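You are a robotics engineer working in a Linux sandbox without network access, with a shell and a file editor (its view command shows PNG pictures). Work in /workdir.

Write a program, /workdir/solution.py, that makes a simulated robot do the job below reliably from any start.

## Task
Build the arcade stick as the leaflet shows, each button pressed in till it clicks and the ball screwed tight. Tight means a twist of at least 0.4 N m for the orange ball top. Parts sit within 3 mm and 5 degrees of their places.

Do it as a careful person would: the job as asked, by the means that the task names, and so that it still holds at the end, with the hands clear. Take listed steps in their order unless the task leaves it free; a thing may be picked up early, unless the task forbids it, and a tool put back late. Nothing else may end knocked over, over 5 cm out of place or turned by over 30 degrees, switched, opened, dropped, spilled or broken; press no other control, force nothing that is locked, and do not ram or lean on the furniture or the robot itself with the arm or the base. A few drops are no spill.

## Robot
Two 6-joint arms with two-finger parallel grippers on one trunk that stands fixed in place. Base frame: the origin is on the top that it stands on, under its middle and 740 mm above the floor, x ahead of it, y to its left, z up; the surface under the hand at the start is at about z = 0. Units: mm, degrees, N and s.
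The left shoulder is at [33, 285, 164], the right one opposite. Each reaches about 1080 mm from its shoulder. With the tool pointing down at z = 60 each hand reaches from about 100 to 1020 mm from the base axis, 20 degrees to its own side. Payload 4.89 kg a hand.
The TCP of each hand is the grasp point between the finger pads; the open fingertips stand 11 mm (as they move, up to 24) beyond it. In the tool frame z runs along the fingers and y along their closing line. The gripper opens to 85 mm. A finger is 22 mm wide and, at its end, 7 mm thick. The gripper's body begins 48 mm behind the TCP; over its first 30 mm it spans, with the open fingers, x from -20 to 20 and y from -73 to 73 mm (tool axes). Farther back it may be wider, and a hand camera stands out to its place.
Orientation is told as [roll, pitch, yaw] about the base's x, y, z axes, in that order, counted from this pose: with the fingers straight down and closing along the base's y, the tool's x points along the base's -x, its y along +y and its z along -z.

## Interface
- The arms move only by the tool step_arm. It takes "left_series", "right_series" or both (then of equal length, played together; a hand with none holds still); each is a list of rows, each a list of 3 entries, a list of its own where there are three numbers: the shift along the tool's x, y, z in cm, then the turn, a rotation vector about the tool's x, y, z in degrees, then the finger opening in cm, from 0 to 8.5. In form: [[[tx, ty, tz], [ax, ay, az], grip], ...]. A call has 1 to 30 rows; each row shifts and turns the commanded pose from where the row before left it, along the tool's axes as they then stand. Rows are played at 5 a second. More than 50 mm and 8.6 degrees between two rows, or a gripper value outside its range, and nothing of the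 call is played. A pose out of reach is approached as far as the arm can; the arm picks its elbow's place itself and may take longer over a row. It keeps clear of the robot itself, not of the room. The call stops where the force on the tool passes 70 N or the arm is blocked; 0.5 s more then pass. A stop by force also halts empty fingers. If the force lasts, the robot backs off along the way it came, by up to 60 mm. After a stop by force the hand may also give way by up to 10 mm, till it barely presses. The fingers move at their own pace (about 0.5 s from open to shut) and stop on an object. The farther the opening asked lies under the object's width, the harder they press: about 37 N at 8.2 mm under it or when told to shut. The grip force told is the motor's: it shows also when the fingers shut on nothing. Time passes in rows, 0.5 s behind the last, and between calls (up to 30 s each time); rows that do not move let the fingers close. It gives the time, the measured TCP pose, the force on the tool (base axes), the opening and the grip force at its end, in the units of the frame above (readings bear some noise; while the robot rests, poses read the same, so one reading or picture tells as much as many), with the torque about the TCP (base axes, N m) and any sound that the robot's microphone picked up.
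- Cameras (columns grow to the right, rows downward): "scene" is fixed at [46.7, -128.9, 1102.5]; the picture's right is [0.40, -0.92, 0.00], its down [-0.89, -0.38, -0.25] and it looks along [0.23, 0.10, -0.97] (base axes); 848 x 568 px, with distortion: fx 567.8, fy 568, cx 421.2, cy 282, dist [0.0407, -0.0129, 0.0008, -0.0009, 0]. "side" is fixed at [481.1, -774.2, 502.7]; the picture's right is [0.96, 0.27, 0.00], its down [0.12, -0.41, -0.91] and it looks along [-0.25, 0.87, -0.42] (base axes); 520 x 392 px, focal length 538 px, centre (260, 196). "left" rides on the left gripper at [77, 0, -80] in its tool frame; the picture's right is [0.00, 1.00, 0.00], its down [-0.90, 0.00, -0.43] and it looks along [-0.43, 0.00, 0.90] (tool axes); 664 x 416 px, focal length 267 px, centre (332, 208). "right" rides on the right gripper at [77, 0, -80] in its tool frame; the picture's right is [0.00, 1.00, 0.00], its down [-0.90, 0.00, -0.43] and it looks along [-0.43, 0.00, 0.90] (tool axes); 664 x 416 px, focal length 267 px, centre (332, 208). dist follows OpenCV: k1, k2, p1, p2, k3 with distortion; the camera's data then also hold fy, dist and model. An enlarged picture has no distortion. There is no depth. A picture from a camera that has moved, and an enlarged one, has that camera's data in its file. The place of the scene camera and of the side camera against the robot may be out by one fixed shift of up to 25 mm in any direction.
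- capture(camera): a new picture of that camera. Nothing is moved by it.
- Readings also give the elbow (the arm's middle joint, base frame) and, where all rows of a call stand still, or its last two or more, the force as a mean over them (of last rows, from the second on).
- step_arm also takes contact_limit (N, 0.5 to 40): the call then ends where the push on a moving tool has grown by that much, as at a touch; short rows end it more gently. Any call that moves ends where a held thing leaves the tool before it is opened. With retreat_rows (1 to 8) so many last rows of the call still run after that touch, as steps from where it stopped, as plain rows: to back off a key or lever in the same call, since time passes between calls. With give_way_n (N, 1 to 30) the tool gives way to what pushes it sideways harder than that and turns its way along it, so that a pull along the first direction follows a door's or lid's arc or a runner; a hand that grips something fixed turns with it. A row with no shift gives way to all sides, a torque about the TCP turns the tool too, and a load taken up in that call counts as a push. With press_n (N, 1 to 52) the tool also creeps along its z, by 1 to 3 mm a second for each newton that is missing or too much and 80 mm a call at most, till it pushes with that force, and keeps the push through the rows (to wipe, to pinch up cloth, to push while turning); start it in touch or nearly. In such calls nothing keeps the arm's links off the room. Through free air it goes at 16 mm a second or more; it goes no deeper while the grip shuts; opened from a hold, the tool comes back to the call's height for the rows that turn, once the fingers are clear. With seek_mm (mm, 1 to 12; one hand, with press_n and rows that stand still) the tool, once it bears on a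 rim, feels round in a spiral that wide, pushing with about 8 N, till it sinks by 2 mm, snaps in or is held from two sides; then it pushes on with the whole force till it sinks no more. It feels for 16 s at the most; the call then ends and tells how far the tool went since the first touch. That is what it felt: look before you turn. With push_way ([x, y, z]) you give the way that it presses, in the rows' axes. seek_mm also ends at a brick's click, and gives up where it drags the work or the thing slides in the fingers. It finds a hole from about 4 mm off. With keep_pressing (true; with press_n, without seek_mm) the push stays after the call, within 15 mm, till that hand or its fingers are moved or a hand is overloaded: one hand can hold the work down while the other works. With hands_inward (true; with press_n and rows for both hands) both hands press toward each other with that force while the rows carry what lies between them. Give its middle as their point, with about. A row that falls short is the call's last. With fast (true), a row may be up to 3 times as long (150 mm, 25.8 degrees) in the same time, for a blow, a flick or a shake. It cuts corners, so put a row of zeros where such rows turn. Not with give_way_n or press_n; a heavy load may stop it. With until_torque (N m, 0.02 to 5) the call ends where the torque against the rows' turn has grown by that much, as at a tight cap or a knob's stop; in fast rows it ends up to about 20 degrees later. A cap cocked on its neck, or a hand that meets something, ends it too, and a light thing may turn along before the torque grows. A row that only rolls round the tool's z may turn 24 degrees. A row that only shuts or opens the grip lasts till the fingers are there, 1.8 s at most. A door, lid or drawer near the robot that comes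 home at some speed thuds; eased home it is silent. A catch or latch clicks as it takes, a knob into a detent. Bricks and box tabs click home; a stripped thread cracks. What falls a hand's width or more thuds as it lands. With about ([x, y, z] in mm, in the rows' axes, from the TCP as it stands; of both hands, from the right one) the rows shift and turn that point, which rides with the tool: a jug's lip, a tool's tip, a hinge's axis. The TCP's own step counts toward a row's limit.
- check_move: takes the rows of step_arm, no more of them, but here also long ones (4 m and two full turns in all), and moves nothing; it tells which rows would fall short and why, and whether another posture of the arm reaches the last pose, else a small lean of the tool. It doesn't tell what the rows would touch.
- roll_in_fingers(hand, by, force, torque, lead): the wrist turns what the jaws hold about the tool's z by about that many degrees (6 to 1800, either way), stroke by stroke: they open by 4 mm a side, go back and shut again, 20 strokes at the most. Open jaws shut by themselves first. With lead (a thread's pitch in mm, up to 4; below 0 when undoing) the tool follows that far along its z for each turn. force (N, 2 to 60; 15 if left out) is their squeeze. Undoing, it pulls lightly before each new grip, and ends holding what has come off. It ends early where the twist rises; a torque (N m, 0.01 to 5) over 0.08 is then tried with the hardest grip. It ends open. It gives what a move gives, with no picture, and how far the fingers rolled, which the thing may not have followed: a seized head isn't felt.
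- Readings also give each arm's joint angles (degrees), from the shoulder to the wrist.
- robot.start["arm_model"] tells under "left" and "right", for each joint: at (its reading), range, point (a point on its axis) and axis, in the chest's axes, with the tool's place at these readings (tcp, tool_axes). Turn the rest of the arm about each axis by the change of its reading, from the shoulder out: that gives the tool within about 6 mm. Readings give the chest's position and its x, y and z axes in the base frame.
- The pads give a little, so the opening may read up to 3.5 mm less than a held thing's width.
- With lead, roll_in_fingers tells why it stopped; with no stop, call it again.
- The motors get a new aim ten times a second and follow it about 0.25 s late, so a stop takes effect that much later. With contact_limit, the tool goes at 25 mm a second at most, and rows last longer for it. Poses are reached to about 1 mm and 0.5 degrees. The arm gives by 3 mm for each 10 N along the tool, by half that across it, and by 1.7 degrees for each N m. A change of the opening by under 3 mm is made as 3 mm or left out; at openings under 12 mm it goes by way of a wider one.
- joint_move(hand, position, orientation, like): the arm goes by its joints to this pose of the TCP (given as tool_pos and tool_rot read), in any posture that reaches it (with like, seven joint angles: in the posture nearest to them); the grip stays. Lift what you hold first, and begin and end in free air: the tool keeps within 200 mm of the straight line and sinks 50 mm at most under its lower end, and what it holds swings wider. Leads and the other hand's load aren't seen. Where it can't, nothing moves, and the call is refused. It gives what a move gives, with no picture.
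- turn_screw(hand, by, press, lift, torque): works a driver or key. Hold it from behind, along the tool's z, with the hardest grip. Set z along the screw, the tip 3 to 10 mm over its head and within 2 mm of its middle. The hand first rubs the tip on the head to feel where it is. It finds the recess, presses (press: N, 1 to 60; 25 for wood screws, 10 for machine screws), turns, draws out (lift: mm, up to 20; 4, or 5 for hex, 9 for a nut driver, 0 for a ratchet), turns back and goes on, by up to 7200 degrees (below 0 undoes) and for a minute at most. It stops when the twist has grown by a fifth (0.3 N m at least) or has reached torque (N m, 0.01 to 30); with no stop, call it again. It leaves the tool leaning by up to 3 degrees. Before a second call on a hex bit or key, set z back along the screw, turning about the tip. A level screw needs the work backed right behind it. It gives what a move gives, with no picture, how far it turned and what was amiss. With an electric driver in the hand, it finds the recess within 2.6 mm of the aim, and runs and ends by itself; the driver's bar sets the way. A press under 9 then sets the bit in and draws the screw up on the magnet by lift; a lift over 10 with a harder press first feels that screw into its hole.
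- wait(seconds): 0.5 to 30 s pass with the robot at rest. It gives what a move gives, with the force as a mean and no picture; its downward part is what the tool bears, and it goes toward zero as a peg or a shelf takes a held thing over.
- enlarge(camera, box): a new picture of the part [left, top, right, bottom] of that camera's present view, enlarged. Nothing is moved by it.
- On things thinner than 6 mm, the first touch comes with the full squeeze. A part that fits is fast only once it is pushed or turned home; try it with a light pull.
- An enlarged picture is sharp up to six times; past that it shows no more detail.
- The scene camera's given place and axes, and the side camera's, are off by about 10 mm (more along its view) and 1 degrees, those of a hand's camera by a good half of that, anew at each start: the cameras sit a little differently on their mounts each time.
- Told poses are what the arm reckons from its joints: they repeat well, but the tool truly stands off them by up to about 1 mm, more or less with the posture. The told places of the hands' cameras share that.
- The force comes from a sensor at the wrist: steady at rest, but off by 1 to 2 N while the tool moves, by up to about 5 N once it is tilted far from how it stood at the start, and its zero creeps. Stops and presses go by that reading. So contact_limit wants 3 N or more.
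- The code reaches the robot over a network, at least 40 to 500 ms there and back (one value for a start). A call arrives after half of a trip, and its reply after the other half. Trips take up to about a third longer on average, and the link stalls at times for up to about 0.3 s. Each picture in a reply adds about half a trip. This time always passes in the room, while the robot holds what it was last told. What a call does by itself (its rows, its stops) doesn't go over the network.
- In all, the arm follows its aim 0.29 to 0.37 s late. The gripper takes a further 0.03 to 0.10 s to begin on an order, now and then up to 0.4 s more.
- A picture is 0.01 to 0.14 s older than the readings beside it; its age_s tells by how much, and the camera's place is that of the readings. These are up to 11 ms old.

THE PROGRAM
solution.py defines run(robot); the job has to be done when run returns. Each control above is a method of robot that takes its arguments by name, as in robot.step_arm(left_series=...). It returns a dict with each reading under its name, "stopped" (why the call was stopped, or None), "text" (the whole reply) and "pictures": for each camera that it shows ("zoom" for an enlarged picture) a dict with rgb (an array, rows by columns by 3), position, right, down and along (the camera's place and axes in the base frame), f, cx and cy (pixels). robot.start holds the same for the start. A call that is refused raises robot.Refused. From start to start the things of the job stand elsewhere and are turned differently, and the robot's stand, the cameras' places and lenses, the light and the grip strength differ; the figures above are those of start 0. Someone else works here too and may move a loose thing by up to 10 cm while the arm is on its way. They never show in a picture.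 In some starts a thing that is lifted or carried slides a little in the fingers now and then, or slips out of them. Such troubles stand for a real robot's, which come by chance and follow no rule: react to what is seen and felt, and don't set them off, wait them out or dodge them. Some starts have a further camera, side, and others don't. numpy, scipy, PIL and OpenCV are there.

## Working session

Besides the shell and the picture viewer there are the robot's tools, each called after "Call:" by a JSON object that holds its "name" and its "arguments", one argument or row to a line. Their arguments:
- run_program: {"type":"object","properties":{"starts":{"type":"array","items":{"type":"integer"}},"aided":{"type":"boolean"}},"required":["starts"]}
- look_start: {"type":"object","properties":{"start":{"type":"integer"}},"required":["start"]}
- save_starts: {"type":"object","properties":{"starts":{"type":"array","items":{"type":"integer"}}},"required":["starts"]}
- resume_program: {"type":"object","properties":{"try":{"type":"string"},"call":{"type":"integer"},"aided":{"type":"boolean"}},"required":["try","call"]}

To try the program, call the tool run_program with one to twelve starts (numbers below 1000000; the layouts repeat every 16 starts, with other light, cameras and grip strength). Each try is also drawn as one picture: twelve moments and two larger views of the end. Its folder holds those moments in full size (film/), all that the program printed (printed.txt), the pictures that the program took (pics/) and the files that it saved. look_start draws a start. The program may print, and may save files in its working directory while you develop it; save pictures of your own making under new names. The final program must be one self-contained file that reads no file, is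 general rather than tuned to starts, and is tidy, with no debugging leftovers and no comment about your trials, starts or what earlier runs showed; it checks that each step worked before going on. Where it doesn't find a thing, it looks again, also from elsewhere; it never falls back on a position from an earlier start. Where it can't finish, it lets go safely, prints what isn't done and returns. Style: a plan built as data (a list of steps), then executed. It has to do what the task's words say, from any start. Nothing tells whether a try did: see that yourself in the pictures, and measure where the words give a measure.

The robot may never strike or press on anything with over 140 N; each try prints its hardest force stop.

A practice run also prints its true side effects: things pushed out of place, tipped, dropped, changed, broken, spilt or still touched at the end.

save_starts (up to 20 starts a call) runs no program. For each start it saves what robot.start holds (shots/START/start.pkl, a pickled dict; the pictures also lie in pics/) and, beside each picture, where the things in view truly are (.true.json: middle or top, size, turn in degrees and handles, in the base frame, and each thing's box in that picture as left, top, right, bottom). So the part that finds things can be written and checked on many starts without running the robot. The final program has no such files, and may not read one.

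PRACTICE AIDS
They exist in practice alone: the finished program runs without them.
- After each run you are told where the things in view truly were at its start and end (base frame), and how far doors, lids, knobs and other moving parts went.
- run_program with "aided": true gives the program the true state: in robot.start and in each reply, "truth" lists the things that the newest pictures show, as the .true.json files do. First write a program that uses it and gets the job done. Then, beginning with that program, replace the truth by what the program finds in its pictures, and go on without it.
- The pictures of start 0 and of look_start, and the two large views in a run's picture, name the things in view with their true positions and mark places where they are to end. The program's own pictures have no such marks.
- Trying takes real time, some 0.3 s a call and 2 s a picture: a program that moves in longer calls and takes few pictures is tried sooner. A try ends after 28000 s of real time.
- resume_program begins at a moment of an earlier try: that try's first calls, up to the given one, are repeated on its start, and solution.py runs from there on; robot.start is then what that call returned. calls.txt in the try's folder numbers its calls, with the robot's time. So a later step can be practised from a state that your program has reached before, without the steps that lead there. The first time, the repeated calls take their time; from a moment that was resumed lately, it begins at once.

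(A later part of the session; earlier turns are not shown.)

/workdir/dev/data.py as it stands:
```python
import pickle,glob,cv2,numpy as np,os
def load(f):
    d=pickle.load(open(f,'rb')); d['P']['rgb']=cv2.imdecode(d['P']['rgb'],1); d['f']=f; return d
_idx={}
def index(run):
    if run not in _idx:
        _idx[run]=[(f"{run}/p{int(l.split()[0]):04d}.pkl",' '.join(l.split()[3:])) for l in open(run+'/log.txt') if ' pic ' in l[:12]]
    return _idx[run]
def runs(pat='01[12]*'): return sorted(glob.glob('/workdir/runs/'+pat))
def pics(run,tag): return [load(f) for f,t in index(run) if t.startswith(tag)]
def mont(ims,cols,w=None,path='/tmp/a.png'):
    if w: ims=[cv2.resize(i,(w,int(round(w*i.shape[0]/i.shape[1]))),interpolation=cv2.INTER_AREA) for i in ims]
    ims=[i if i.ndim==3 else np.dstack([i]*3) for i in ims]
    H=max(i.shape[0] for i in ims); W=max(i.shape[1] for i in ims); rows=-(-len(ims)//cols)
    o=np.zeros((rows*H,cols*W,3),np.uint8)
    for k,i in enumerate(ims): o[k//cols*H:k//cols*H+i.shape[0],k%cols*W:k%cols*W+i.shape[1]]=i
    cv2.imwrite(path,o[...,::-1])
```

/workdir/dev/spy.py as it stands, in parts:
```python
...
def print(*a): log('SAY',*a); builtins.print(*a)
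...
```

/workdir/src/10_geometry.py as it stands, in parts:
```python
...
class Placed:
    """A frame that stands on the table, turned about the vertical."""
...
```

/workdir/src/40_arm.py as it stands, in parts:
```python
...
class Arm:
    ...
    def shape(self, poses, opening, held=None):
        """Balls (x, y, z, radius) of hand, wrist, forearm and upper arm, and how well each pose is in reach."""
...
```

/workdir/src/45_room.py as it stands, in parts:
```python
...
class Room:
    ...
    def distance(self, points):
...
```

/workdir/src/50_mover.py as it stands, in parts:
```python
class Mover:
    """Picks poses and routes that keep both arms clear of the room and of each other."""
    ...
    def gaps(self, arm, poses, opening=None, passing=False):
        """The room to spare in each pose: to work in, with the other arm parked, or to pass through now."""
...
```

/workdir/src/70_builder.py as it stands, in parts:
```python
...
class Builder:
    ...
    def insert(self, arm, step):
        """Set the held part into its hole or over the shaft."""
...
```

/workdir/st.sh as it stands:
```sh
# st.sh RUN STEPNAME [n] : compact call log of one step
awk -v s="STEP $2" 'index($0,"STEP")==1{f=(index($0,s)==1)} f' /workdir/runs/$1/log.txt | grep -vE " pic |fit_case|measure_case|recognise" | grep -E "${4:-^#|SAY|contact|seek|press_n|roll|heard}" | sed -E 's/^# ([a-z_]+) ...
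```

Call:
{"name": "run_program", "arguments": {
  "starts": [32,33,34,35,41,36],
  "aided": true
}}

```text
start 32: the program ran to its end; ended at 1596 s after 1060 calls; force stops 0; side effects: none; picture: runs/036_start32/film.png
truly, at the start (base frame, mm): lever sleeve middle [427.0, 174.0, 15.0], turned 111.0 degrees; dust washer middle [297.0, 354.0, 23.0], turned -88.0 degrees; small white button middle [97.0, 116.0, 15.0], turned -126.0 degrees; orange ball top middle [233.0, 444.0, 17.0], turned -169.0 degrees; red arcade button middle [258.0, -115.0, 15.0], turned -64.0 degrees; red arcade button middle [267.0, -196.0, 15.0], turned -107.0 degrees; yellow arcade button middle [381.0, -230.0, 15.0], turned 19.0 degrees; yellow arcade button middle [197.0, -86.0, 15.0], turned 170.0 degrees; blue arcade button middle [425.0, -115.0, 15.0], turned -49.0 degrees; blue arcade button middle [86.0, -138.0, 15.0], turned -104.0 degrees; arcade stick leaflet middle [592.0, 25.0, 133.0], turned -84.0 degrees; brass nut middle [375.0, -290.0, 6.0], turned -90.0 degrees; brass nut middle [375.0, -345.0, 6.0], turned -90.0 degrees; key switch middle [292.0, -265.0, 13.0], turned -90.0 degrees; keypad leaflet middle [604.0, -510.0, 133.0], turned -90.0 degrees; key switch middle [292.0, -305.0, 13.0], turned -90.0 degrees
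truly, at the end (base frame, mm): lever sleeve middle [296.0, 163.0, 67.0], turned -90.0 degrees; dust washer middle [296.0, 163.0, 53.0], turned -112.0 degrees; small white button middle [353.0, 117.0, 45.0], turned -124.0 degrees; orange ball top middle [297.0, 163.0, 98.0], turned 103.0 degrees; red arcade button middle [304.0, 69.0, 45.0], turned -62.0 degrees; red arcade button middle [261.0, 69.0, 45.0], turned -105.0 degrees; yellow arcade button middle [269.0, 28.0, 45.0], turned 9.0 degrees; yellow arcade button middle [312.0, 28.0, 45.0], turned -135.0 degrees; blue arcade button middle [269.0, -13.0, 45.0], turned 10.0 degrees; blue arcade button middle [312.0, -13.0, 45.0], turned -101.0 degrees; arcade stick case middle [301.0, 81.0, 46.0], turned -90.0 degrees; peg board middle [297.0, 354.0, 13.0], turned -88.0 degrees; arcade stick leaflet middle [592.0, 25.0, 133.0], turned -84.0 degrees
yellow button: the yellow button slipped out of the fingers
yellow button: the yellow button is no longer where it was
blue button: the blue button slipped out of the fingers
sleeve: the sleeve slipped out of the fingers
sleeve: the fingers met something beside the sleeve
sleeve: the sleeve slipped out of the fingers
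ball top: the ball top slipped out of the fingers
The arcade stick is built.

start 33: the program ran to its end; ended at 561 s after 395 calls; force stops 0; side effects: none; picture: runs/036_start33/film.png
truly, at the start (base frame, mm): lever sleeve middle [178.0, -98.0, 15.0], turned -130.0 degrees; dust washer middle [320.0, 263.0, 23.0], turned -83.0 degrees; small white button middle [363.0, 175.0, 15.0], turned 71.0 degrees; orange ball top middle [438.0, 77.0, 17.0], turned -98.0 degrees; red arcade button middle [157.0, 67.0, 15.0], turned -2.0 degrees; red arcade button middle [203.0, -190.0, 15.0], turned -99.0 degrees; yellow arcade button middle [391.0, -250.0, 15.0], turned -174.0 degrees; yellow arcade button middle [178.0, -342.0, 15.0], turned -36.0 degrees; blue arcade button middle [61.0, -171.0, 15.0], turned -75.0 degrees; blue arcade button middle [273.0, -211.0, 15.0], turned 29.0 degrees; arcade stick leaflet middle [591.0, -57.0, 133.0], turned -87.0 degrees; brass nut middle [375.0, -390.0, 6.0], turned -90.0 degrees; brass nut middle [375.0, -445.0, 6.0], turned -90.0 degrees; peg board middle [320.0, 263.0, 13.0], turned -83.0 degrees; key switch middle [292.0, -365.0, 13.0], turned -90.0 degrees; key switch middle [292.0, -405.0, 13.0], turned -90.0 degrees
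truly, at the end (base frame, mm): lever sleeve middle [178.0, -98.0, 15.0], turned -130.0 degrees; dust washer middle [320.0, 263.0, 23.0], turned -83.0 degrees; orange ball top middle [438.0, 77.0, 17.0], turned -98.0 degrees; red arcade button middle [303.0, -27.0, 45.0], turned 10.0 degrees; red arcade button middle [260.0, -27.0, 45.0], turned -130.0 degrees; yellow arcade button middle [395.0, -169.0, 16.0], turned 153.0 degrees; yellow arcade button middle [178.0, -342.0, 15.0], turned -36.0 degrees; blue arcade button middle [61.0, -171.0, 15.0], turned -75.0 degrees; blue arcade button middle [273.0, -211.0, 15.0], turned 29.0 degrees; arcade stick leaflet middle [591.0, -57.0, 133.0], turned -87.0 degrees; arcade stick case middle [300.0, -15.0, 46.0], turned -90.0 degrees; key switch middle [292.0, -365.0, 13.0], turned -90.0 degrees; brass nut middle [375.0, -390.0, 6.0], turned -90.0 degrees; key switch middle [248.0, -365.0, 13.0], turned -90.0 degrees; key switch middle [292.0, -405.0, 13.0], turned -90.0 degrees; switch holder middle [270.0, -405.0, 6.0], turned -90.0 degrees
red button: the red button slipped out of the fingers
yellow button: the yellow button slipped out of the fingers
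yellow button: the fingers met something beside the yellow button
yellow button: the fingers met something beside the yellow button
yellow button: the fingers met something beside the yellow button
yellow button: the fingers met something beside the yellow button
yellow button: the fingers met something beside the yellow button
yellow button: the fingers met something beside the yellow button
yellow button: the fingers met something beside the yellow button
Stopped: gave up on the yellow button. Not done: yellow button, yellow button, blue button, blue button, white button, sleeve, washer, ball top.

start 34: the program ran to its end; ended at 1421 s after 940 calls; force stops 0; side effects: none; picture: runs/036_start34/film.png
truly, at the start (base frame, mm): lever sleeve middle [429.0, 69.0, 15.0], turned -94.0 degrees; dust washer middle [304.0, 214.0, 23.0], turned -90.0 degrees; small white button middle [167.0, 201.0, 15.0], turned 2.0 degrees; orange ball top middle [373.0, 285.0, 17.0], turned 143.0 degrees; red arcade button middle [323.0, -272.0, 15.0], turned 40.0 degrees; red arcade button middle [398.0, -248.0, 15.0], turned -109.0 degrees; yellow arcade button middle [146.0, -159.0, 15.0], turned -79.0 degrees; yellow arcade button middle [425.0, 2.0, 15.0], turned -112.0 degrees; blue arcade button middle [101.0, -35.0, 15.0], turned 179.0 degrees; blue arcade button middle [141.0, 47.0, 15.0], turned -142.0 degrees; arcade stick leaflet middle [583.0, 111.0, 133.0], turned -93.0 degrees; brass nut middle [375.0, -390.0, 6.0], turned -90.0 degrees; keypad leaflet middle [604.0, -610.0, 133.0], turned -90.0 degrees; brass nut middle [375.0, -445.0, 6.0], turned -90.0 degrees; arcade stick case middle [300.0, -15.0, 46.0], turned -90.0 degrees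; peg board middle [304.0, 214.0, 13.0], turned -90.0 degrees
truly, at the end (base frame, mm): lever sleeve middle [295.0, 67.0, 67.0], turned -98.0 degrees; dust washer middle [295.0, 67.0, 53.0], turned -134.0 degrees; small white button middle [351.0, 22.0, 45.0], turned 124.0 degrees; orange ball top middle [295.0, 67.0, 98.0], turned -64.0 degrees; red arcade button middle [259.0, -27.0, 45.0], turned 35.0 degrees; red arcade button middle [302.0, -27.0, 45.0], turned -107.0 degrees; yellow arcade button middle [268.0, -68.0, 45.0], turned -122.0 degrees; yellow arcade button middle [311.0, -68.0, 45.0], turned -101.0 degrees; blue arcade button middle [311.0, -109.0, 45.0], turned 43.0 degrees; blue arcade button middle [268.0, -109.0, 45.0], turned -112.0 degrees; arcade stick case middle [299.0, -15.0, 46.0], turned -90.0 degrees; peg board middle [304.0, 215.0, 13.0], turned -90.0 degrees; arcade stick leaflet middle [583.0, 111.0, 133.0], turned -93.0 degrees
yellow button: the yellow button slipped out of the fingers
white button: the white button slipped out of the fingers
sleeve: the sleeve slipped out of the fingers
ball top: the ball top slipped out of the fingers
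ball top: the ball top did not go in
The arcade stick is built.

start 35: the program ran to its end; ended at 1333 s after 1040 calls; force stops 0; side effects: none; picture: runs/036_start35/film.png
truly, at the start (base frame, mm): lever sleeve middle [441.0, 184.0, 15.0], turned -16.0 degrees; dust washer middle [253.0, 250.0, 23.0], turned -89.0 degrees; small white button middle [332.0, 343.0, 15.0], turned -100.0 degrees; orange ball top middle [433.0, 52.0, 17.0], turned -131.0 degrees; red arcade button middle [164.0, 34.0, 15.0], turned -3.0 degrees; red arcade button middle [420.0, -22.0, 15.0], turned -85.0 degrees; yellow arcade button middle [418.0, -180.0, 15.0], turned 74.0 degrees; yellow arcade button middle [338.0, -290.0, 15.0], turned -94.0 degrees; blue arcade button middle [150.0, -261.0, 15.0], turned 42.0 degrees; blue arcade button middle [166.0, -81.0, 15.0], turned -35.0 degrees; arcade stick leaflet middle [579.0, 44.0, 133.0], turned -91.0 degrees; brass nut middle [375.0, -390.0, 6.0], turned -90.0 degrees; arcade stick case middle [300.0, -15.0, 46.0], turned -90.0 degrees; key switch middle [292.0, -365.0, 13.0], turned -90.0 degrees; brass nut middle [375.0, -445.0, 6.0], turned -90.0 degrees; key switch middle [292.0, -405.0, 13.0], turned -90.0 degrees
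truly, at the end (base frame, mm): lever sleeve middle [294.0, 67.0, 67.0], turned 61.0 degrees; dust washer middle [295.0, 67.0, 53.0], turned -134.0 degrees; small white button middle [351.0, 21.0, 45.0], turned -101.0 degrees; orange ball top middle [295.0, 67.0, 98.0], turned -131.0 degrees; red arcade button middle [259.0, -27.0, 45.0], turned 29.0 degrees; red arcade button middle [302.0, -27.0, 45.0], turned -82.0 degrees; yellow arcade button middle [311.0, -68.0, 45.0], turned 79.0 degrees; yellow arcade button middle [268.0, -68.0, 45.0], turned -96.0 degrees; blue arcade button middle [268.0, -109.0, 45.0], turned 35.0 degrees; blue arcade button middle [311.0, -109.0, 45.0], turned -169.0 degrees; arcade stick case middle [299.0, -15.0, 46.0], turned -90.0 degrees; peg board middle [254.0, 252.0, 13.0], turned -89.0 degrees; arcade stick leaflet middle [579.0, 44.0, 133.0], turned -91.0 degrees
blue button: the blue button slipped out of the fingers
blue button: the blue button slipped out of the fingers
sleeve: the sleeve slipped out of the fingers
ball top: the ball top slipped out of the fingers
ball top: the ball top did not go in
The arcade stick is built.

start 41: the program ran to its end; ended at 1573 s after 1291 calls; force stops 0; side effects: none; picture: runs/036_start41/film.png
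truly, at the start (base frame, mm): lever sleeve middle [176.0, 192.0, 15.0], turned 138.0 degrees; dust washer middle [302.0, 264.0, 23.0], turned -62.0 degrees; small white button middle [375.0, 158.0, 15.0], turned 76.0 degrees; orange ball top middle [448.0, 238.0, 17.0], turned -108.0 degrees; red arcade button middle [165.0, -176.0, 15.0], turned 117.0 degrees; red arcade button middle [440.0, 103.0, 15.0], turned 174.0 degrees; yellow arcade button middle [251.0, -218.0, 15.0], turned -34.0 degrees; yellow arcade button middle [98.0, -250.0, 15.0], turned -153.0 degrees; blue arcade button middle [332.0, -208.0, 15.0], turned 54.0 degrees; blue arcade button middle [91.0, -29.0, 15.0], turned 103.0 degrees; arcade stick leaflet middle [576.0, -8.0, 133.0], turned -90.0 degrees; brass nut middle [375.0, -390.0, 6.0], turned -90.0 degrees; arcade stick case middle [300.0, -15.0, 46.0], turned -90.0 degrees; brass nut middle [375.0, -445.0, 6.0], turned -90.0 degrees; keypad leaflet middle [604.0, -610.0, 133.0], turned -90.0 degrees; key switch middle [292.0, -365.0, 13.0], turned -90.0 degrees
truly, at the end (base frame, mm): lever sleeve middle [296.0, 67.0, 67.0], turned 74.0 degrees; dust washer middle [295.0, 66.0, 53.0], turned -93.0 degrees; small white button middle [352.0, 21.0, 45.0], turned 2.0 degrees; orange ball top middle [128.0, 481.0, 17.0], turned 8.0 degrees; red arcade button middle [260.0, -27.0, 45.0], turned 124.0 degrees; red arcade button middle [303.0, -27.0, 45.0], turned 166.0 degrees; yellow arcade button middle [311.0, -68.0, 45.0], turned -6.0 degrees; yellow arcade button middle [268.0, -68.0, 45.0], turned -140.0 degrees; blue arcade button middle [268.0, -109.0, 45.0], turned 101.0 degrees; blue arcade button middle [311.0, -109.0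, 45.0], turned 123.0 degrees; peg board middle [304.0, 263.0, 13.0], turned -64.0 degrees
red button: the red button is no longer where it was
yellow button: the yellow button slipped out of the fingers
blue button: the blue button slipped out of the fingers
sleeve: the sleeve slipped out of the fingers
ball top: the ball top slipped out of the fingers
ball top: no ball top was found
ball top: no ball top was found
ball top: no ball top was found
ball top: no ball top was found
ball top: no ball top was found
ball top: no ball top was found
ball top: no ball top was found
Stopped: gave up on the ball top. Not done: ball top.

start 36: the program ran to its end; ended at 1082 s after 781 calls; force stops 0; side effects: none; picture: runs/036_start36/film.png
truly, at the start (base frame, mm): lever sleeve middle [413.0, 165.0, 15.0], turned 143.0 degrees; dust washer middle [273.0, 199.0, 23.0], turned -102.0 degrees; small white button middle [144.0, 10.0, 15.0], turned -6.0 degrees; orange ball top middle [368.0, 286.0, 17.0], turned -51.0 degrees; red arcade button middle [130.0, -139.0, 15.0], turned 175.0 degrees; red arcade button middle [359.0, -279.0, 15.0], turned -154.0 degrees; yellow arcade button middle [437.0, -15.0, 15.0], turned -161.0 degrees; yellow arcade button middle [373.0, -341.0, 15.0], turned 82.0 degrees; blue arcade button middle [353.0, -222.0, 15.0], turned -82.0 degrees; blue arcade button middle [47.0, -126.0, 15.0], turned -30.0 degrees; keypad leaflet middle [604.0, -610.0, 133.0], turned -90.0 degrees; arcade stick leaflet middle [605.0, -89.0, 133.0], turned -88.0 degrees; peg board middle [273.0, 199.0, 13.0], turned -102.0 degrees; brass nut middle [375.0, -390.0, 6.0], turned -90.0 degrees; brass nut middle [375.0, -445.0,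 6.0], turned -90.0 degrees; arcade stick case middle [300.0, -15.0, 46.0], turned -90.0 degrees
truly, at the end (base frame, mm): lever sleeve middle [295.0, 66.0, 67.0], turned 90.0 degrees; dust washer middle [295.0, 67.0, 53.0], turned -44.0 degrees; small white button middle [351.0, 21.0, 45.0], turned 33.0 degrees; orange ball top middle [295.0, 67.0, 98.0], turned 49.0 degrees; red arcade button middle [302.0, -27.0, 45.0], turned -169.0 degrees; red arcade button middle [259.0, -27.0, 45.0], turned -123.0 degrees; yellow arcade button middle [311.0, -68.0, 45.0], turned -161.0 degrees; yellow arcade button middle [268.0, -68.0, 45.0], turned 147.0 degrees; blue arcade button middle [311.0, -109.0, 45.0], turned -78.0 degrees; blue arcade button middle [268.0, -109.0, 45.0], turned -31.0 degrees; arcade stick case middle [299.0, -15.0, 46.0], turned -90.0 degrees; peg board middle [268.0, 198.0, 13.0], turned -102.0 degrees; arcade stick leaflet middle [605.0, -89.0, 133.0], turned -88.0 degrees
yellow button: the yellow button slipped out of the fingers
white button: the white button slipped out of the fingers
sleeve: the sleeve slipped out of the fingers
ball top: the ball top slipped out of the fingers
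ball top: there is no bare place for the ball top
ball top: the ball top did not go in
The arcade stick is built.
```

```bash
cd /workdir; ./st.sh 036_start33 yellow 45; echo ======; ./st.sh 036_start41 ball 60 "^#|SAY" | cut -c1-120 | head -50
```

```text
inspect <yellow button [ 391.3 -250.3   14.8] ax[  0   0 100] fit0.99> 
  176 r step 2 cl=8 [391.2,-250.3,70.3] [0.0,0.2,-0.2] F [-0.3,-0.2,0.2] op 47.3 0.0
approach <right yaw0 p0 turn0> 
  179 r step 4 cl=5 [391.6,-250.5,34.7] [-0.3,0.0,-0.1] F [-0.7,0.3,0.6] op 47.3 0.1
pick <right yaw0 p0 turn0> <yellow button [ 0.4  0.  20.3] ax[   0    0 -100] fit0.99>
  183 r step 5 [337.9,-129.1,154.1] [-0.6,-0.1,-0.2] F [0.0,-0.4,-0.3] op 41.3 0.1 heard: thud
SAY DROP yellow button 0.32
SAY yellow button: the yellow button slipped out of the fingers
at_seat 
calibrate True [-6.   0.   3.8  0.3  0.6  0.2]
survey 
inspect <yellow button [ 389.7 -172.4   15.8] ax[79 61 10] fit0.84> 
  239 r step 3 cl=8 [395.4,-167.3,63.8] [-0.2,0.1,-45.2] F [-0.7,-0.3,-0.4] op 47.3 0.0
approach <right yaw-45 p0 turn0> 
  242 r step 4 cl=5 [395.3,-167.5,47.0] [0.2,0.0,-44.7] F [0.1,0.1,-0.3] op 47.3 0.0 LIMIT
SAY yellow button: the fingers met something beside the yellow button
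at_seat 
inspect <yellow button [ 390.5 -173.3   15.7] ax[79 60 13] fit0.81> 
  264 r step 3 cl=8 [397.2,-168.2,63.9] [0.1,0.0,134.9] F [-0.1,-0.4,-0.2] op 47.3 0.0
approach <right yaw135 p0 turn0> 
  267 r step 4 cl=5 [397.4,-168.3,47.1] [0.0,0.0,135.0] F [0.0,0.1,-0.4] op 47.3 0.1 LIMIT
SAY yellow button: the fingers met something beside the yellow button
at_seat 
inspect <yellow button [ 391.7 -172.5   16. ] ax[79 60 10] fit0.93> 
  289 r step 3 cl=8 [397.4,-168.0,63.6] [-0.1,-0.2,-14.9] F [0.0,-0.4,0.0] op 47.3 0.1
approach <right yaw-15 p0 turn0> 
  292 r step 4 cl=5 [397.7,-167.9,42.5] [0.0,0.1,-15.2] F [0.5,0.0,0.0] op 47.3 0.1 LIMIT
SAY yellow button: the fingers met something beside the yellow button
at_seat 
inspect <yellow button [ 392.3 -171.5   15.6] ax[80 59 10] fit0.90> 
  314 r step 3 cl=8 [398.9,-167.2,63.4] [0.0,0.1,-75.1] F [-0.1,0.3,-0.4] op 47.3 0.1
approach <right yaw-75 p0 turn0> 
  317 r step 4 cl=5 [398.8,-166.1,46.5] [-0.1,-0.1,-75.0] F [0.4,-0.4,-0.2] op 47.3 0.0 LIMIT
SAY yellow button: the fingers met something beside the yellow button
at_seat 
inspect <yellow button [ 392.9 -170.9   15.3] ax[80 60  9] fit0.89> 
  339 r step 3 cl=8 [399.0,-166.2,63.5] [-0.3,-0.2,164.8] F [0.1,-0.1,0.0] op 47.3 0.0
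approach <right yaw165 p0 turn0> 
  342 r step 4 cl=5 [398.9,-165.6,42.7] [0.4,0.1,165.1] F [0.1,0.1,-0.3] op 47.3 0.1 LIMIT
SAY yellow button: the fingers met something beside the yellow button
at_seat 
inspect <yellow button [ 393.3 -169.5   15.2] ax[80 60  9] fit0.93> 
  364 r step 3 cl=8 [399.2,-165.0,63.4] [0.0,-0.3,105.1] F [-0.1,0.5,0.0] op 47.3 0.1
approach <right yaw105 p0 turn0> 
  367 r step 4 cl=5 [399.2,-164.8,44.7] [0.3,0.4,105.1] F [0.0,0.0,-0.4] op 47.3 0.1 LIMIT
======
find_flat <ball top [448.8 237.6  17.1] ax[-94  32  13] fit0.98> 
inspect <ball top [448.8 237.6  17.1] ax[-94  32  13] fit0.98> 
approach <right yaw341 p-20 turn82> 
pick <right yaw341 p-20 turn82> <ball top [ 0.4  0.  14.4] ax[ 88   0 -47] fit0.94>
check_hold <ball top [ 0.4  0.  14.7] ax[ 88   0 -47] fit0.96>
put_down 
find_flat <ball top [459.7 369.8  17.2] ax[-35  66  66] fit0.99> 
inspect <ball top [459.7 369.8  17.2] ax[-35  66  66] fit0.99> 
approach <left yaw298 p5 turn49> 
pick <left yaw298 p5 turn49> <ball top [-0.4  0.  13.7] ax[ 81   0 -59] fit0.96>
check_hold <ball top [-0.4  0.1 13.5] ax[ 81   0 -59] fit1.00>
put_down 
find_flat <ball top [390.1 404.7  15.8] ax[  0   0 100] fit0.99> 
inspect <ball top [390.1 404.7  15.8] ax[  0   0 100] fit0.99> 
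approach <right yaw-45 p15 turn0> 
pick <right yaw-45 p15 turn0> <ball top [ 0.3  0.  13.7] ax[ 26  -1 -97] fit1.00>
check_hold <ball top [-1.3 -0.1 14.5] ax[ 26  -1 -97] fit0.91>
put_down 
find_flat <ball top [346.  404.1  16.1] ax[  0   0 100] fit0.99> 
inspect <ball top [346.  404.1  16.1] ax[  0   0 100] fit0.99> 
approach <left yaw0 p0 turn0> 
pick <left yaw0 p0 turn0> <ball top [ 0.   0.  12.9] ax[   0    0 -100] fit0.98>
SAY DROP ball top 0.21
SAY ball top: the ball top slipped out of the fingers
at_seat 
survey 
inspect 
inspect 
inspect 
survey 
survey 
inspect 
inspect 
survey 
inspect 
inspect 
inspect 
survey 
survey 
inspect 
inspect 
SAY ball top: no ball top was found
at_seat 
inspect 
inspect 
inspect 
survey 
inspect 
inspect 
inspect 
```

View /workdir/runs/036_start33/film.png

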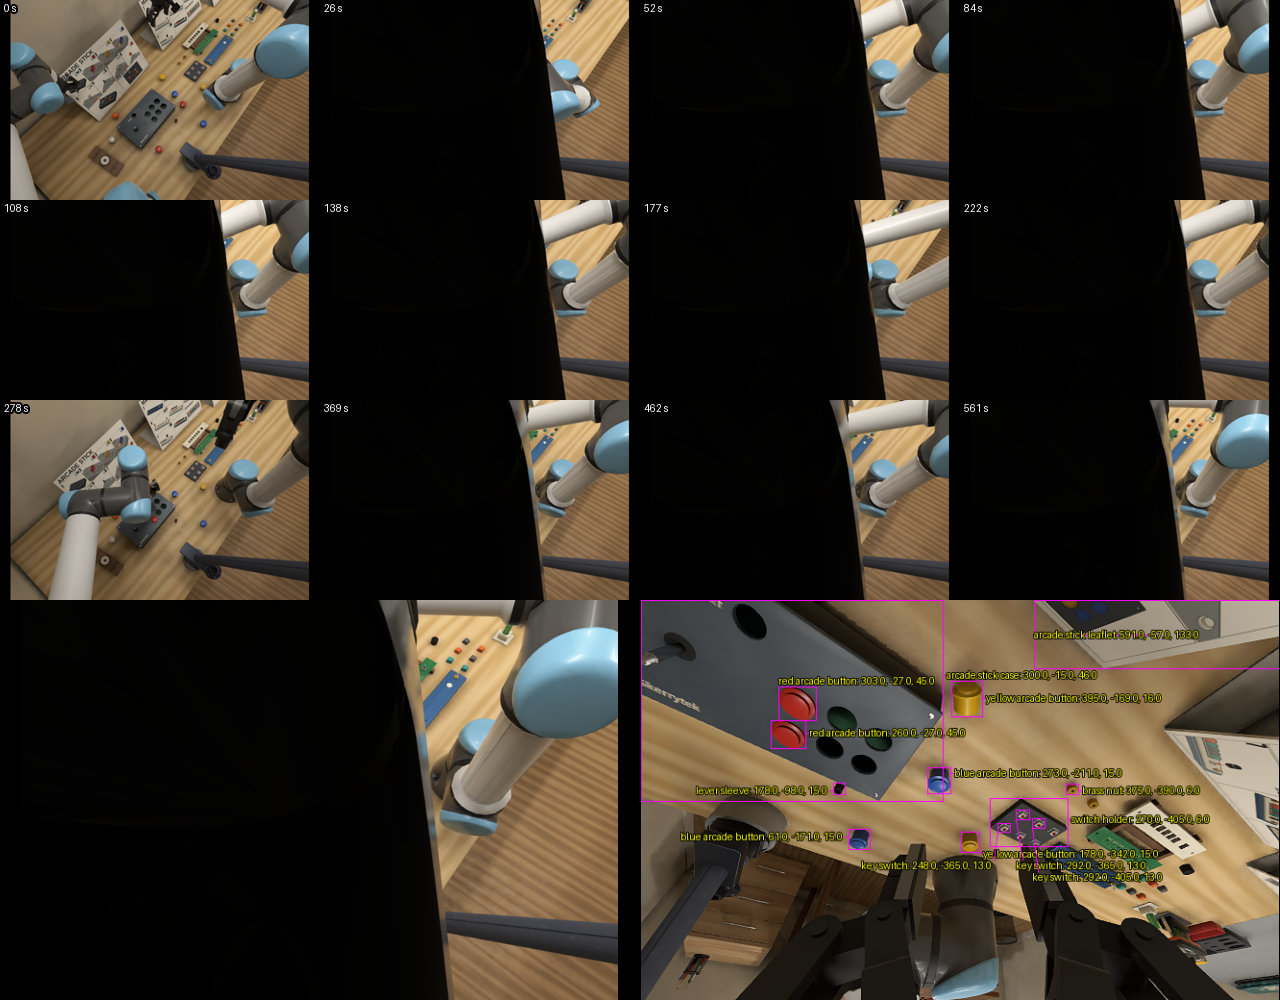

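```bash
cd /workdir; awk '/DROP ball/{f=1} f' runs/036_start41/log.txt | grep -E "^# (inspect|survey)|pic.*survey" | awk '{if($2=="pic")printf "%s ",$1; else print}' | cut -c1-110 | head -24; cat dev/off.py | head -60; python3 - <<'EOF'
import pickle,glob,numpy as np
for f in sorted(glob.glob('/workdir/shots/*/start.pkl'))[:20]:
    s=pickle.load(open(f,'rb')); print(f.split('/')[-2],np.round(s['pictures']['scene']['position']).astype(int).tolist(),end='; ')
EOF
```

```text
807 810 813 816 # survey  -> None 
# inspect ball top [128.1 480.6  18. ] -> None 
# inspect ball top [128.1 480.6  18. ] -> None 
# inspect ball top [128.1 480.6  18. ] -> None 
822 825 828 # survey  -> None 
834 837 840 843 # survey  -> None 
# inspect ball top [127.9 480.4  18. ] -> None 
# inspect ball top [127.9 480.4  18. ] -> None 
847 850 853 856 # survey  -> None 
# inspect ball top [128.1 480.5  18. ] -> None 
# inspect ball top [128.1 480.5  18. ] -> None 
# inspect ball top [128.1 480.5  18. ] -> None 
862 865 868 # survey  -> None 
874 877 880 883 # survey  -> None 
# inspect ball top [128.1 480.7  18. ] -> None 
# inspect ball top [128.1 480.7  18. ] -> None 
# inspect ball top [128.1 480.7  18. ] -> None 
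# inspect ball top [128.1 480.7  18. ] -> None 
# inspect ball top [128.1 480.7  18. ] -> None 
895 898 901 904 # survey  -> None 
# inspect ball top [127.6 480.7  18. ] -> None 
# inspect ball top [127.6 480.7  18. ] -> None 
# inspect ball top [127.6 480.7  18. ] -> None 
910 913 916 # survey  -> None 
# offline access to the sources + recorded pictures
import sys,glob; sys.path.insert(0,'/workdir/dev')
from data import *
exec(''.join(open(f).read() for f in sorted(glob.glob('/workdir/src/[0-5]*.py'))))
np.set_printoptions(precision=2,suppress=True,linewidth=200)
_ST=pickle.load(open('/workdir/shots/0/start.pkl','rb'))
class Run:
    def __init__(s,path): s.path=path; s.name=path.split('_start')[1]; s.cams={h:Camera(_ST['pictures'][h],np.array([*_ST[h+'_tool_pos'],*_ST[h+'_tool_rot'][::-1]])) for h in('left','right')}
    def view(s,d):
        v=View(d['P'],s.cams[d['hand']],np.array([*d['pos'],*d['rot'][::-1]]),d['opening']); v.d=d; v.truth=d['truth'] or []; return v
    def views(s,tag): return [s.view(d) for d in pics(s.path,tag)]
def truth(v,name): return [t for t in v.truth if name in t['name']]
PAL={'wood':(120,90,40),'plate':(0,200,200),'black':(60,0,90),'red':(255,0,0),'orange':(255,130,0),'yellow':(255,255,0),'blue':(0,0,255),'white':(255,255,255)}
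def classes(v):
    o=np.full(v.rgb.shape,100,np.uint8)
    for c in ('black','wood','plate','red','orange','yellow','blue','white'): o[v.mask(c)]=PAL[c]
    o[~v.free]=(v.rgb[~v.free]*[0.5,1,0.5]+[0,30,0]).clip(0,255)
    return o
def calibrated(pat='01[12]*'):
    cal=pickle.load(open('/tmp/cal.pkl','rb')); R=[Run(r) for r in runs(pat)]
    for r in R:
        cams,c,L=cal[r.path]
        for k in cams: vars(r.cams[k]).update(cams[k])
        r.case=Placed(*c); r.leaflets=[Placed(*l) for l in L]
    return R
KINDS={'red':RED,'yellow':YELLOW,'blue':BLUE,'white':WHITE,'sleeve':SLEEVE,'washer':WASHER,'ball':BALL}
def true_part(v,n):
    ts=truth(v,n)
    if not ts: return None
    t=min(ts,key=lambda t:np.linalg.norm(v.project(t['centre'])-(332,208)))
    if np.linalg.norm(v.project(t['centre'])-(332,208))>130: return None
    p=Part(KINDS[n],np.array(t['centre'],float)-(UP*1.0 if n=='ball' else 0)); p.ttilt=t["tilt"]; return p
def draw(v,p,gam=0.7):
    im=np.ascontiguousarray((255*(v.rgb/255)**gam).astype(np.uint8))
    if p is None: return im
    pts,_=p.outline(v,p.axes); px=v.project(p.middle+pts@p.axes.T)
    for q,s in zip(px,v.shows(px)): cv2.circle(im,(int(round(q[0]*8)),int(round(q[1]*8))),10,(0,255,0) if s else (255,0,255),-1,cv2.LINE_AA,3)
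    cv2.putText(im,'%.2f'%p.fit,(5,30),0,1,(255,255,255),2); return im

def vnew(d):
    "view of a traced run, with the camera as it was then"
    c=Camera.__new__(Camera); c.shift=np.zeros(3); vars(c).update(d["cam"])
    v=View(d['P'],c,np.array([*d['pos'],*d['rot'][::-1]]),d['opening']); v.d=d; v.truth=d['truth'] or []; return v
def vs(run,tag): return [vnew(d) for d in pics(runs(run)[0] if not run.startswith('/') else run,tag)]
0 [47, -129, 1102]; 1 [87, -54, 1015]; 10 [-29, 252, 1080]; 1009 [46, 22, 1066]; 11 [174, -33, 1074]; 12 [64, -152, 1052]; 13 [42, -94, 1053]; 14 [-150, -16, 1072]; 15 [91, -224, 973]; 16 [-13, -127, 1041]; 2 [-85, 0, 804]; 25 [-57, 47, 1067]; 26 [-73, -15, 1110]; 3 [9, 1, 1019]; 4 [62, 10, 1091]; 41 [-29, 125, 1010]; 42 [-66, -66, 1060]; 5 [96, 64, 1009]; 500017 [65, 95, 1026]; 57 [-54, 39, 981]; 
```

```bash
cd /workdir; ./st.sh 036_start36 ball 60 | cut -c1-130 | head -50
```

```text
find_flat <ball top [367.5 286.3  16.2] ax[  0   0 100] fit1.00> 
inspect <ball top [367.5 286.3  16.2] ax[  0   0 100] fit1.00> 
  595 r step 3 cl=8 [367.4,286.1,64.9] [0.0,-0.1,-45.2] F [0.4,-0.4,0.7] op 48.6 0.0
approach <right yaw-45 p0 turn0> 
  598 r step 4 cl=5 [367.7,286.7,29.8] [0.0,-0.1,-44.7] F [-0.1,-0.3,1.0] op 48.6 0.2
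pick <right yaw-45 p0 turn0> <ball top [-0.2  0.  13.6] ax[   0    0 -100] fit1.00>
SAY DROP ball top 0.68
SAY ball top: the ball top slipped out of the fingers
at_seat 
survey 
find_flat <ball top [305.  141.   17.2] ax[   1    4 -100] fit0.90> 
inspect <ball top [305.  141.   17.2] ax[   1    4 -100] fit0.90> 
  654 r step 3 cl=8 [305.0,172.8,54.3] [0.1,-40.2,-89.9] F [0.4,0.1,-0.3] op 49.3 0.1
approach <right yaw-90 p-40 turn105> 
  657 r step 4 cl=5 [305.0,149.1,28.3] [-0.5,-40.0,-89.6] F [0.0,0.3,-0.4] op 49.3 0.0
pick <right yaw-90 p-40 turn105> <ball top [ 0.5  0.  14.3] ax[68  1 73] fit0.86>
check_hold <ball top [ 0.5  0.2 14.8] ax[68  1 73] fit0.95>
  664 r step 12 cl=5 [437.0,316.9,45.4] [-1.5,65.1,178.9] F [-0.2,-1.9,-1.0] op 34.3 23.4 the right forearm leant on something,up 
  665 r step 7 cl=3 [441.6,318.5,45.2] [-4.0,65.4,176.3] F [-0.5,-1.5,-1.1] op 34.3 23.6 the right forearm leant on something,up t
put_down 
find_flat <ball top [453.4 317.7  17.3] ax[92  3 40] fit1.00> 
inspect <ball top [453.4 317.7  17.3] ax[92  3 40] fit1.00> 
  695 r step 2 cl=8 [453.9,317.9,66.4] [-0.1,0.0,-178.0] F [-0.1,-0.4,1.2] op 49.3 0.1 hardest press of base,trunk or arm so far: 
approach <right yaw182 p0 turn65> 
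  698 r step 4 cl=5 [453.0,317.2,31.1] [0.3,0.2,-177.6] F [0.0,-0.2,0.8] op 49.3 0.1 hardest press of base,trunk or arm so far: 13
pick <right yaw182 p0 turn65> <ball top [ 0.5  0.  14. ] ax[ 92   1 -40] fit1.00>
SAY ball top: there is no bare place for the ball top
check_hold <ball top [ 0.5  0.1 14.4] ax[ 92   1 -40] fit0.99>
  705 r step 1 cl=8 [295.9,66.4,132.5] [0.0,-0.1,0.1] F [0.1,0.0,0.9] op 34.3 24.4 hardest press of base,trunk or arm so far: 133 
check_hold <ball top [ 0.5  0.1 14.3] ax[ 92   1 -40] fit0.95>
check_hold <ball top [ 0.4  0.2 14.5] ax[ 92   1 -40] fit0.98>
  711 r step 12 cl=5 [127.2,147.2,35.4] [-0.1,64.9,60.0] F [-0.7,0.8,-2.1] op 34.3 23.4 hardest press of base,trunk or arm so far:
  712 r step 5 cl=3 [126.7,147.1,22.2] [-0.2,64.6,60.1] F [-0.5,0.3,-1.7] op 34.3 23.6 hardest press of base,trunk or arm so far: 
put_down 
SAY ball top: the ball top did not go in
at_seat 
find_flat <ball top [121.4 135.   16.1] ax[  0   0 100] fit1.00> 
inspect <ball top [121.4 135.   16.1] ax[  0   0 100] fit1.00> 
  752 r step 3 cl=8 [120.2,134.8,64.4] [0.0,0.4,-0.2] F [-0.1,-0.3,1.4] op 48.6 0.0 hardest press of base,trunk or arm so far: 133
approach <right yaw0 p0 turn0> 
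  755 r step 4 cl=5 [121.3,135.7,30.1] [-0.1,-0.1,0.3] F [0.1,0.0,1.2] op 48.6 0.0 hardest press of base,trunk or arm so far: 133 
pick <right yaw0 p0 turn0> <ball top [ 0.2  0.  14. ] ax[   0    0 -100] fit0.94>
check_hold <ball top [ 0.2  0.2 14.2] ax[   0    0 -100] fit0.99>
  762 r step 1 cl=8 [296.5,66.4,133.0] [0.4,-0.2,0.3] F [-0.4,-0.1,0.7] op 34.3 23.9 hardest press of base,trunk or arm so far: 13
check_hold <ball top [ 0.2  0.1 14.2] ax[   0    0 -100] fit0.91>
  766 r step 3 cl=4 [296.2,66.9,115.7] [-0.2,-0.1,-0.2] F [-0.4,0.3,1.5] op 34.3 23.9 hardest press of base,trunk or arm so far: 1
insert 
  767 r roll  by=1080 force=15 torque=0.55 lead=1.0 [296.0,67.2,113.1] [-0.5,-0.5,-100.3] F [-0.1,-0.1,0.5] op 50.4 0.0 hardest pr
  768 r roll  by=1080 force=15 torque=0.55 lead=1.0 [295.3,66.7,112.6] [0.1,0.7,20.7] F [-0.1,-0.2,0.3] op 50.4 0.1 hardest press 
  769 r roll  by=30 force=15 torque=0.7 lead=1.0 [295.0,66.7,112.6] [0.0,0.7,8.5] F [-0.4,0.2,0.3] op 50.0 0.1 hardest press of ba
```

```bash
cd /workdir; grep -E "^  66[0-7] " runs/036_start36/log.txt | cut -c1-420; grep -E "learn_room" runs/036_start36/log.txt | tail -1; grep -l "leant" runs/*/log.txt; grep -n "^664\|^ *664" runs/036_start36/calls.txt | cut -c1-200; ls runs/036_start36/film
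```

```text
  661 r step 30 t 781.3 [373.6, 231.7, 167.6] [-0.2, 18.3, 82.9] F [-0.3, -0.3, 0.1] Tz -0.01 op 34.3 24.3
  662 r step 19 t 785.8 [436.7, 315.6, 156.2] [0.1, 65.5, -180.0] F [-0.1, -1.9, -0.8] Tz 0.32 op 34.3 23.9
  663 pic r check_holdZ ball top
  664 r step 12 contact_limit=5 t 791.5 [437.0, 316.9, 45.4] [-1.5, 65.1, 178.9] F [-0.2, -1.9, -1.0] Tz 0.3 op 34.3 23.4 the right forearm leant on something, up to 35 N hardest press of base, trunk or arm so far: 35 N
  665 r step 7 contact_limit=3 t 793.2 [441.6, 318.5, 45.2] [-4.0, 65.4, 176.3] F [-0.5, -1.5, -1.1] Tz 0.25 op 34.3 23.6 the right forearm leant on something, up to 133 N hardest press of base, trunk or arm so far: 133 N stopped in row 6 (right hand): the arm was blocked (forearm on something outside); the commanded pose is now the measured one
  666 r step 1 t 794.3 [441.1, 318.5, 45.4] [-4.2, 65.4, 176.1] F [-0.4, -1.6, -0.8] Tz 0.25 op 48.6 0.1 the right forearm leant on something, up to 15 N hardest press of base, trunk or arm so far: 133 N
  667 r step 3 t 795.6 [409.4, 317.8, 58.6] [-4.1, 65.5, 176.2] F [0.4, -1.6, -1.0] Tz 0.28 op 48.6 0.0 the right forearm leant on something, up to 6 N hardest press of base, trunk or arm so far: 133 N
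# learn_room  -> None <510.0 -93.0 3.00> <510.0 -606.0 0.00> 735.00 537.00
runs/008_start9/log.txt
runs/020_start12/log.txt
runs/035_start33/log.txt
runs/036_start36/log.txt
runs/036_start41/log.txt
664:664 791.5 s step_arm
00_0s.png
01_38s.png
02_76s.png
03_123s.png
04_176s.png
05_250s.png
06_347s.png
07_489s.png
08_644s.png
09_793s.png
10_929s.png
11_1082s.png
```

```bash
cd /workdir; for r in 020_start12 035_start33 036_start41; do echo == $r; grep "leant" runs/$r/log.txt | head -4| sed -E 's/ F \[.*op [0-9. ]+/ /; s/hardest.*//' | cut -c1-200; grep learn_room runs/$r/log.txt | tail -1; done
cat > /tmp/t8.py <<'EOF'
import sys; sys.path.insert(0,'/workdir/dev')
from off import *
class R: pass
r=R(); r.start=pickle.load(open('/workdir/shots/36/start.pkl','rb')) if glob.glob('/workdir/shots/36/start.pkl') else pickle.load(open('/workdir/shots/4/start.pkl','rb'))
m=Mover(r); m.room.case=Placed(300,-15,0); m.room.leaflets=[Placed(510,-93,3),Placed(510,-606,0)]; m.room.far_wall,m.room.left_wall=735,537
a=m.arms[0]; print(a.base)
for z in (60,45,22):
    p=np.array([437,317,z,179,65,0.])
    h,w,f,t,s=a.shape(p[None],34)
    print(z,m.gaps(a,p),s)
    for b in np.vstack([w[0],f[0]]): print(b, (m.room.distance(b[None,:3])-b[3]).round(0)) if z==45 else 0
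EOF
python3 /tmp/t8.py
```

```text
== 020_start12
  152 r step 1 t 185.5 [487.8, 326.5, 57.8] [0.0, 20.0, 0.0] the right forearm leant on something, up to 6 N
  154 r step 1 t 186.8 [488.4, 326.8, 32.4] [-0.1, 20.1, 0.0] the right forearm leant on something, up to 21 N
# learn_room  -> None <501.0 0.0 3.00> <510.0 -504.0 0.00> 732.00 639.00
== 035_start33
  291 l step 5 contact_limit=3 t 415.1 [462.6, -347.1, 33.4] [2.0, 65.3, -178.4] the left forearm leant on something, up to 37 N 
  292 l step 1 t 416.5 [462.2, -346.5, 29.5] [1.4, 64.9, -179.0] the left forearm leant on something, up to 37 N 
  293 l step 3 t 418.1 [429.3, -344.9, 38.6] [0.5, 64.7, -179.9] the left forearm leant on something, up to 31 N 
# learn_room  -> None <495.0 -60.0 3.00> <510.0 -609.0 0.00> 735.00 537.00
== 036_start41
  671 r step 5 contact_limit=3 t 779.8 [457.1, 360.1, 46.8] [-2.5, 62.8, 178.2] the right forearm leant on something, up to 79 N 
# learn_room  -> None <480.0 -9.0 0.00> <510.0 -609.0 0.00> 735.00 537.00
[  59.9 -420.1  164. ]
60 [24.37] [13.01]
45 [24.37] [13.01]
[217.71 320.83 147.27  62.  ] [154.]
[188.26 246.74  86.91  62.  ] [73.]
[244.02 224.58  86.91  60.  ] [50.]
[299.78 202.42  86.91  60.  ] [30.]
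[200.31 -66.81 353.99  50.  ] [183.]
[213.56 -33.48 320.61  50.  ] [182.]
[226.8   -0.15 287.22  50.  ] [168.]
[240.05  33.18 253.84  50.  ] [125.]
[253.3   66.51 220.45  50.  ] [86.]
[266.54  99.84 187.07  50.  ] [55.]
[279.79 133.17 153.68  50.  ] [41.]
[293.04 166.5  120.3   50.  ] [33.]
[306.28 199.83  86.91  50.  ] [37.]
22 [1.91] [13.01]
```

View /workdir/runs/036_start36/film/09_793s.png

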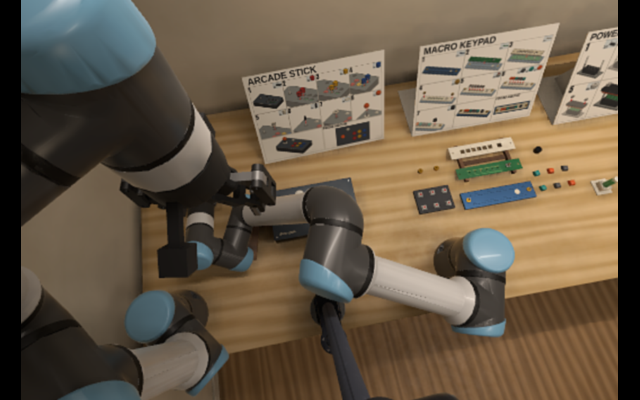

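```bash
cd /workdir; cat > /tmp/t9.py <<'EOF'
import sys; sys.path.insert(0,'/workdir/dev')
from off import *
class R: pass
def mk(n):
    r=R(); r.start=pickle.load(open(f'/workdir/shots/{n}/start.pkl','rb')); return r,Mover(r)
for f in sorted(glob.glob('/workdir/shots/*/start.pkl')):
    n=f.split('/')[-2]; r,m=mk(n); c=np.array(r.start['pictures']['scene']['position'])
    out=[]
    for a in m.arms:
        b=np.concatenate(a.shape(a.park[None],85)[:4],axis=1)[0]
        out.append(int((np.linalg.norm(b[:,:3]-c,axis=1)-b[:,3]).min()))
    print(n,c.round().astype(int).tolist(),out,end=' | ')
print()
r,m=mk(12); m.room.case=Placed(300,81,0); m.room.leaflets=[Placed(501,0,3),Placed(510,-504,0)]; m.room.far_wall,m.room.left_wall=732,639
a=m.arms[0]; print(m.gaps(a,[[487.8,326.5,z,0,20,0] for z in (58,32)]))
for a in m.arms: print(np.concatenate(a.shape(a.park[None],85)[1:4],axis=1)[0][[0,1,3,4,19,26]].round())
EOF
python3 /tmp/t9.py
```

```text
0 [47, -129, 1102] [123, 248] | 1 [87, -54, 1015] [49, 133] | 10 [-29, 252, 1080] [365, 118] | 1009 [46, 22, 1066] [146, 119] | 11 [174, -33, 1074] [112, 153] | 12 [64, -152, 1052] [67, 240] | 13 [42, -94, 1053] [84, 196] | 14 [-150, -16, 1072] [252, 270] | 15 [91, -224, 973] [-13, 286] | 16 [-13, -127, 1041] [89, 238] | 2 [-85, 0, 804] [156, 155] | 25 [-57, 47, 1067] [215, 171] | 26 [-73, -15, 1110] [220, 232] | 3 [9, 1, 1019] [123, 122] | 4 [62, 10, 1091] [151, 139] | 41 [-29, 125, 1010] [235, 79] | 42 [-66, -66, 1060] [164, 230] | 5 [96, 64, 1009] [138, 36] | 500017 [65, 95, 1026] [179, 49] | 57 [-54, 39, 981] [178, 135] | 6 [-154, 58, 1458] [557, 524] | 7 [82, -28, 986] [51, 99] | 8 [-12, 30, 1077] [184, 154] | 9 [-83, -5, 805] [151, 159] | 
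[-1000. -1000.]
[[ 120. -120.  932.   62.]
 [  62. -201.  932.   62.]
 [ 159. -271.  932.   60.]
 [  53. -429.  589.   50.]
 [ -57. -335.  164.   68.]
 [ -63. -343.  528.   56.]]
[[120. 120. 932.  62.]
 [ 62. 201. 932.  62.]
 [159. 271. 932.  60.]
 [ 53. 429. 589.  50.]
 [-57. 335. 164.  68.]
 [-63. 343. 528.  56.]]
```

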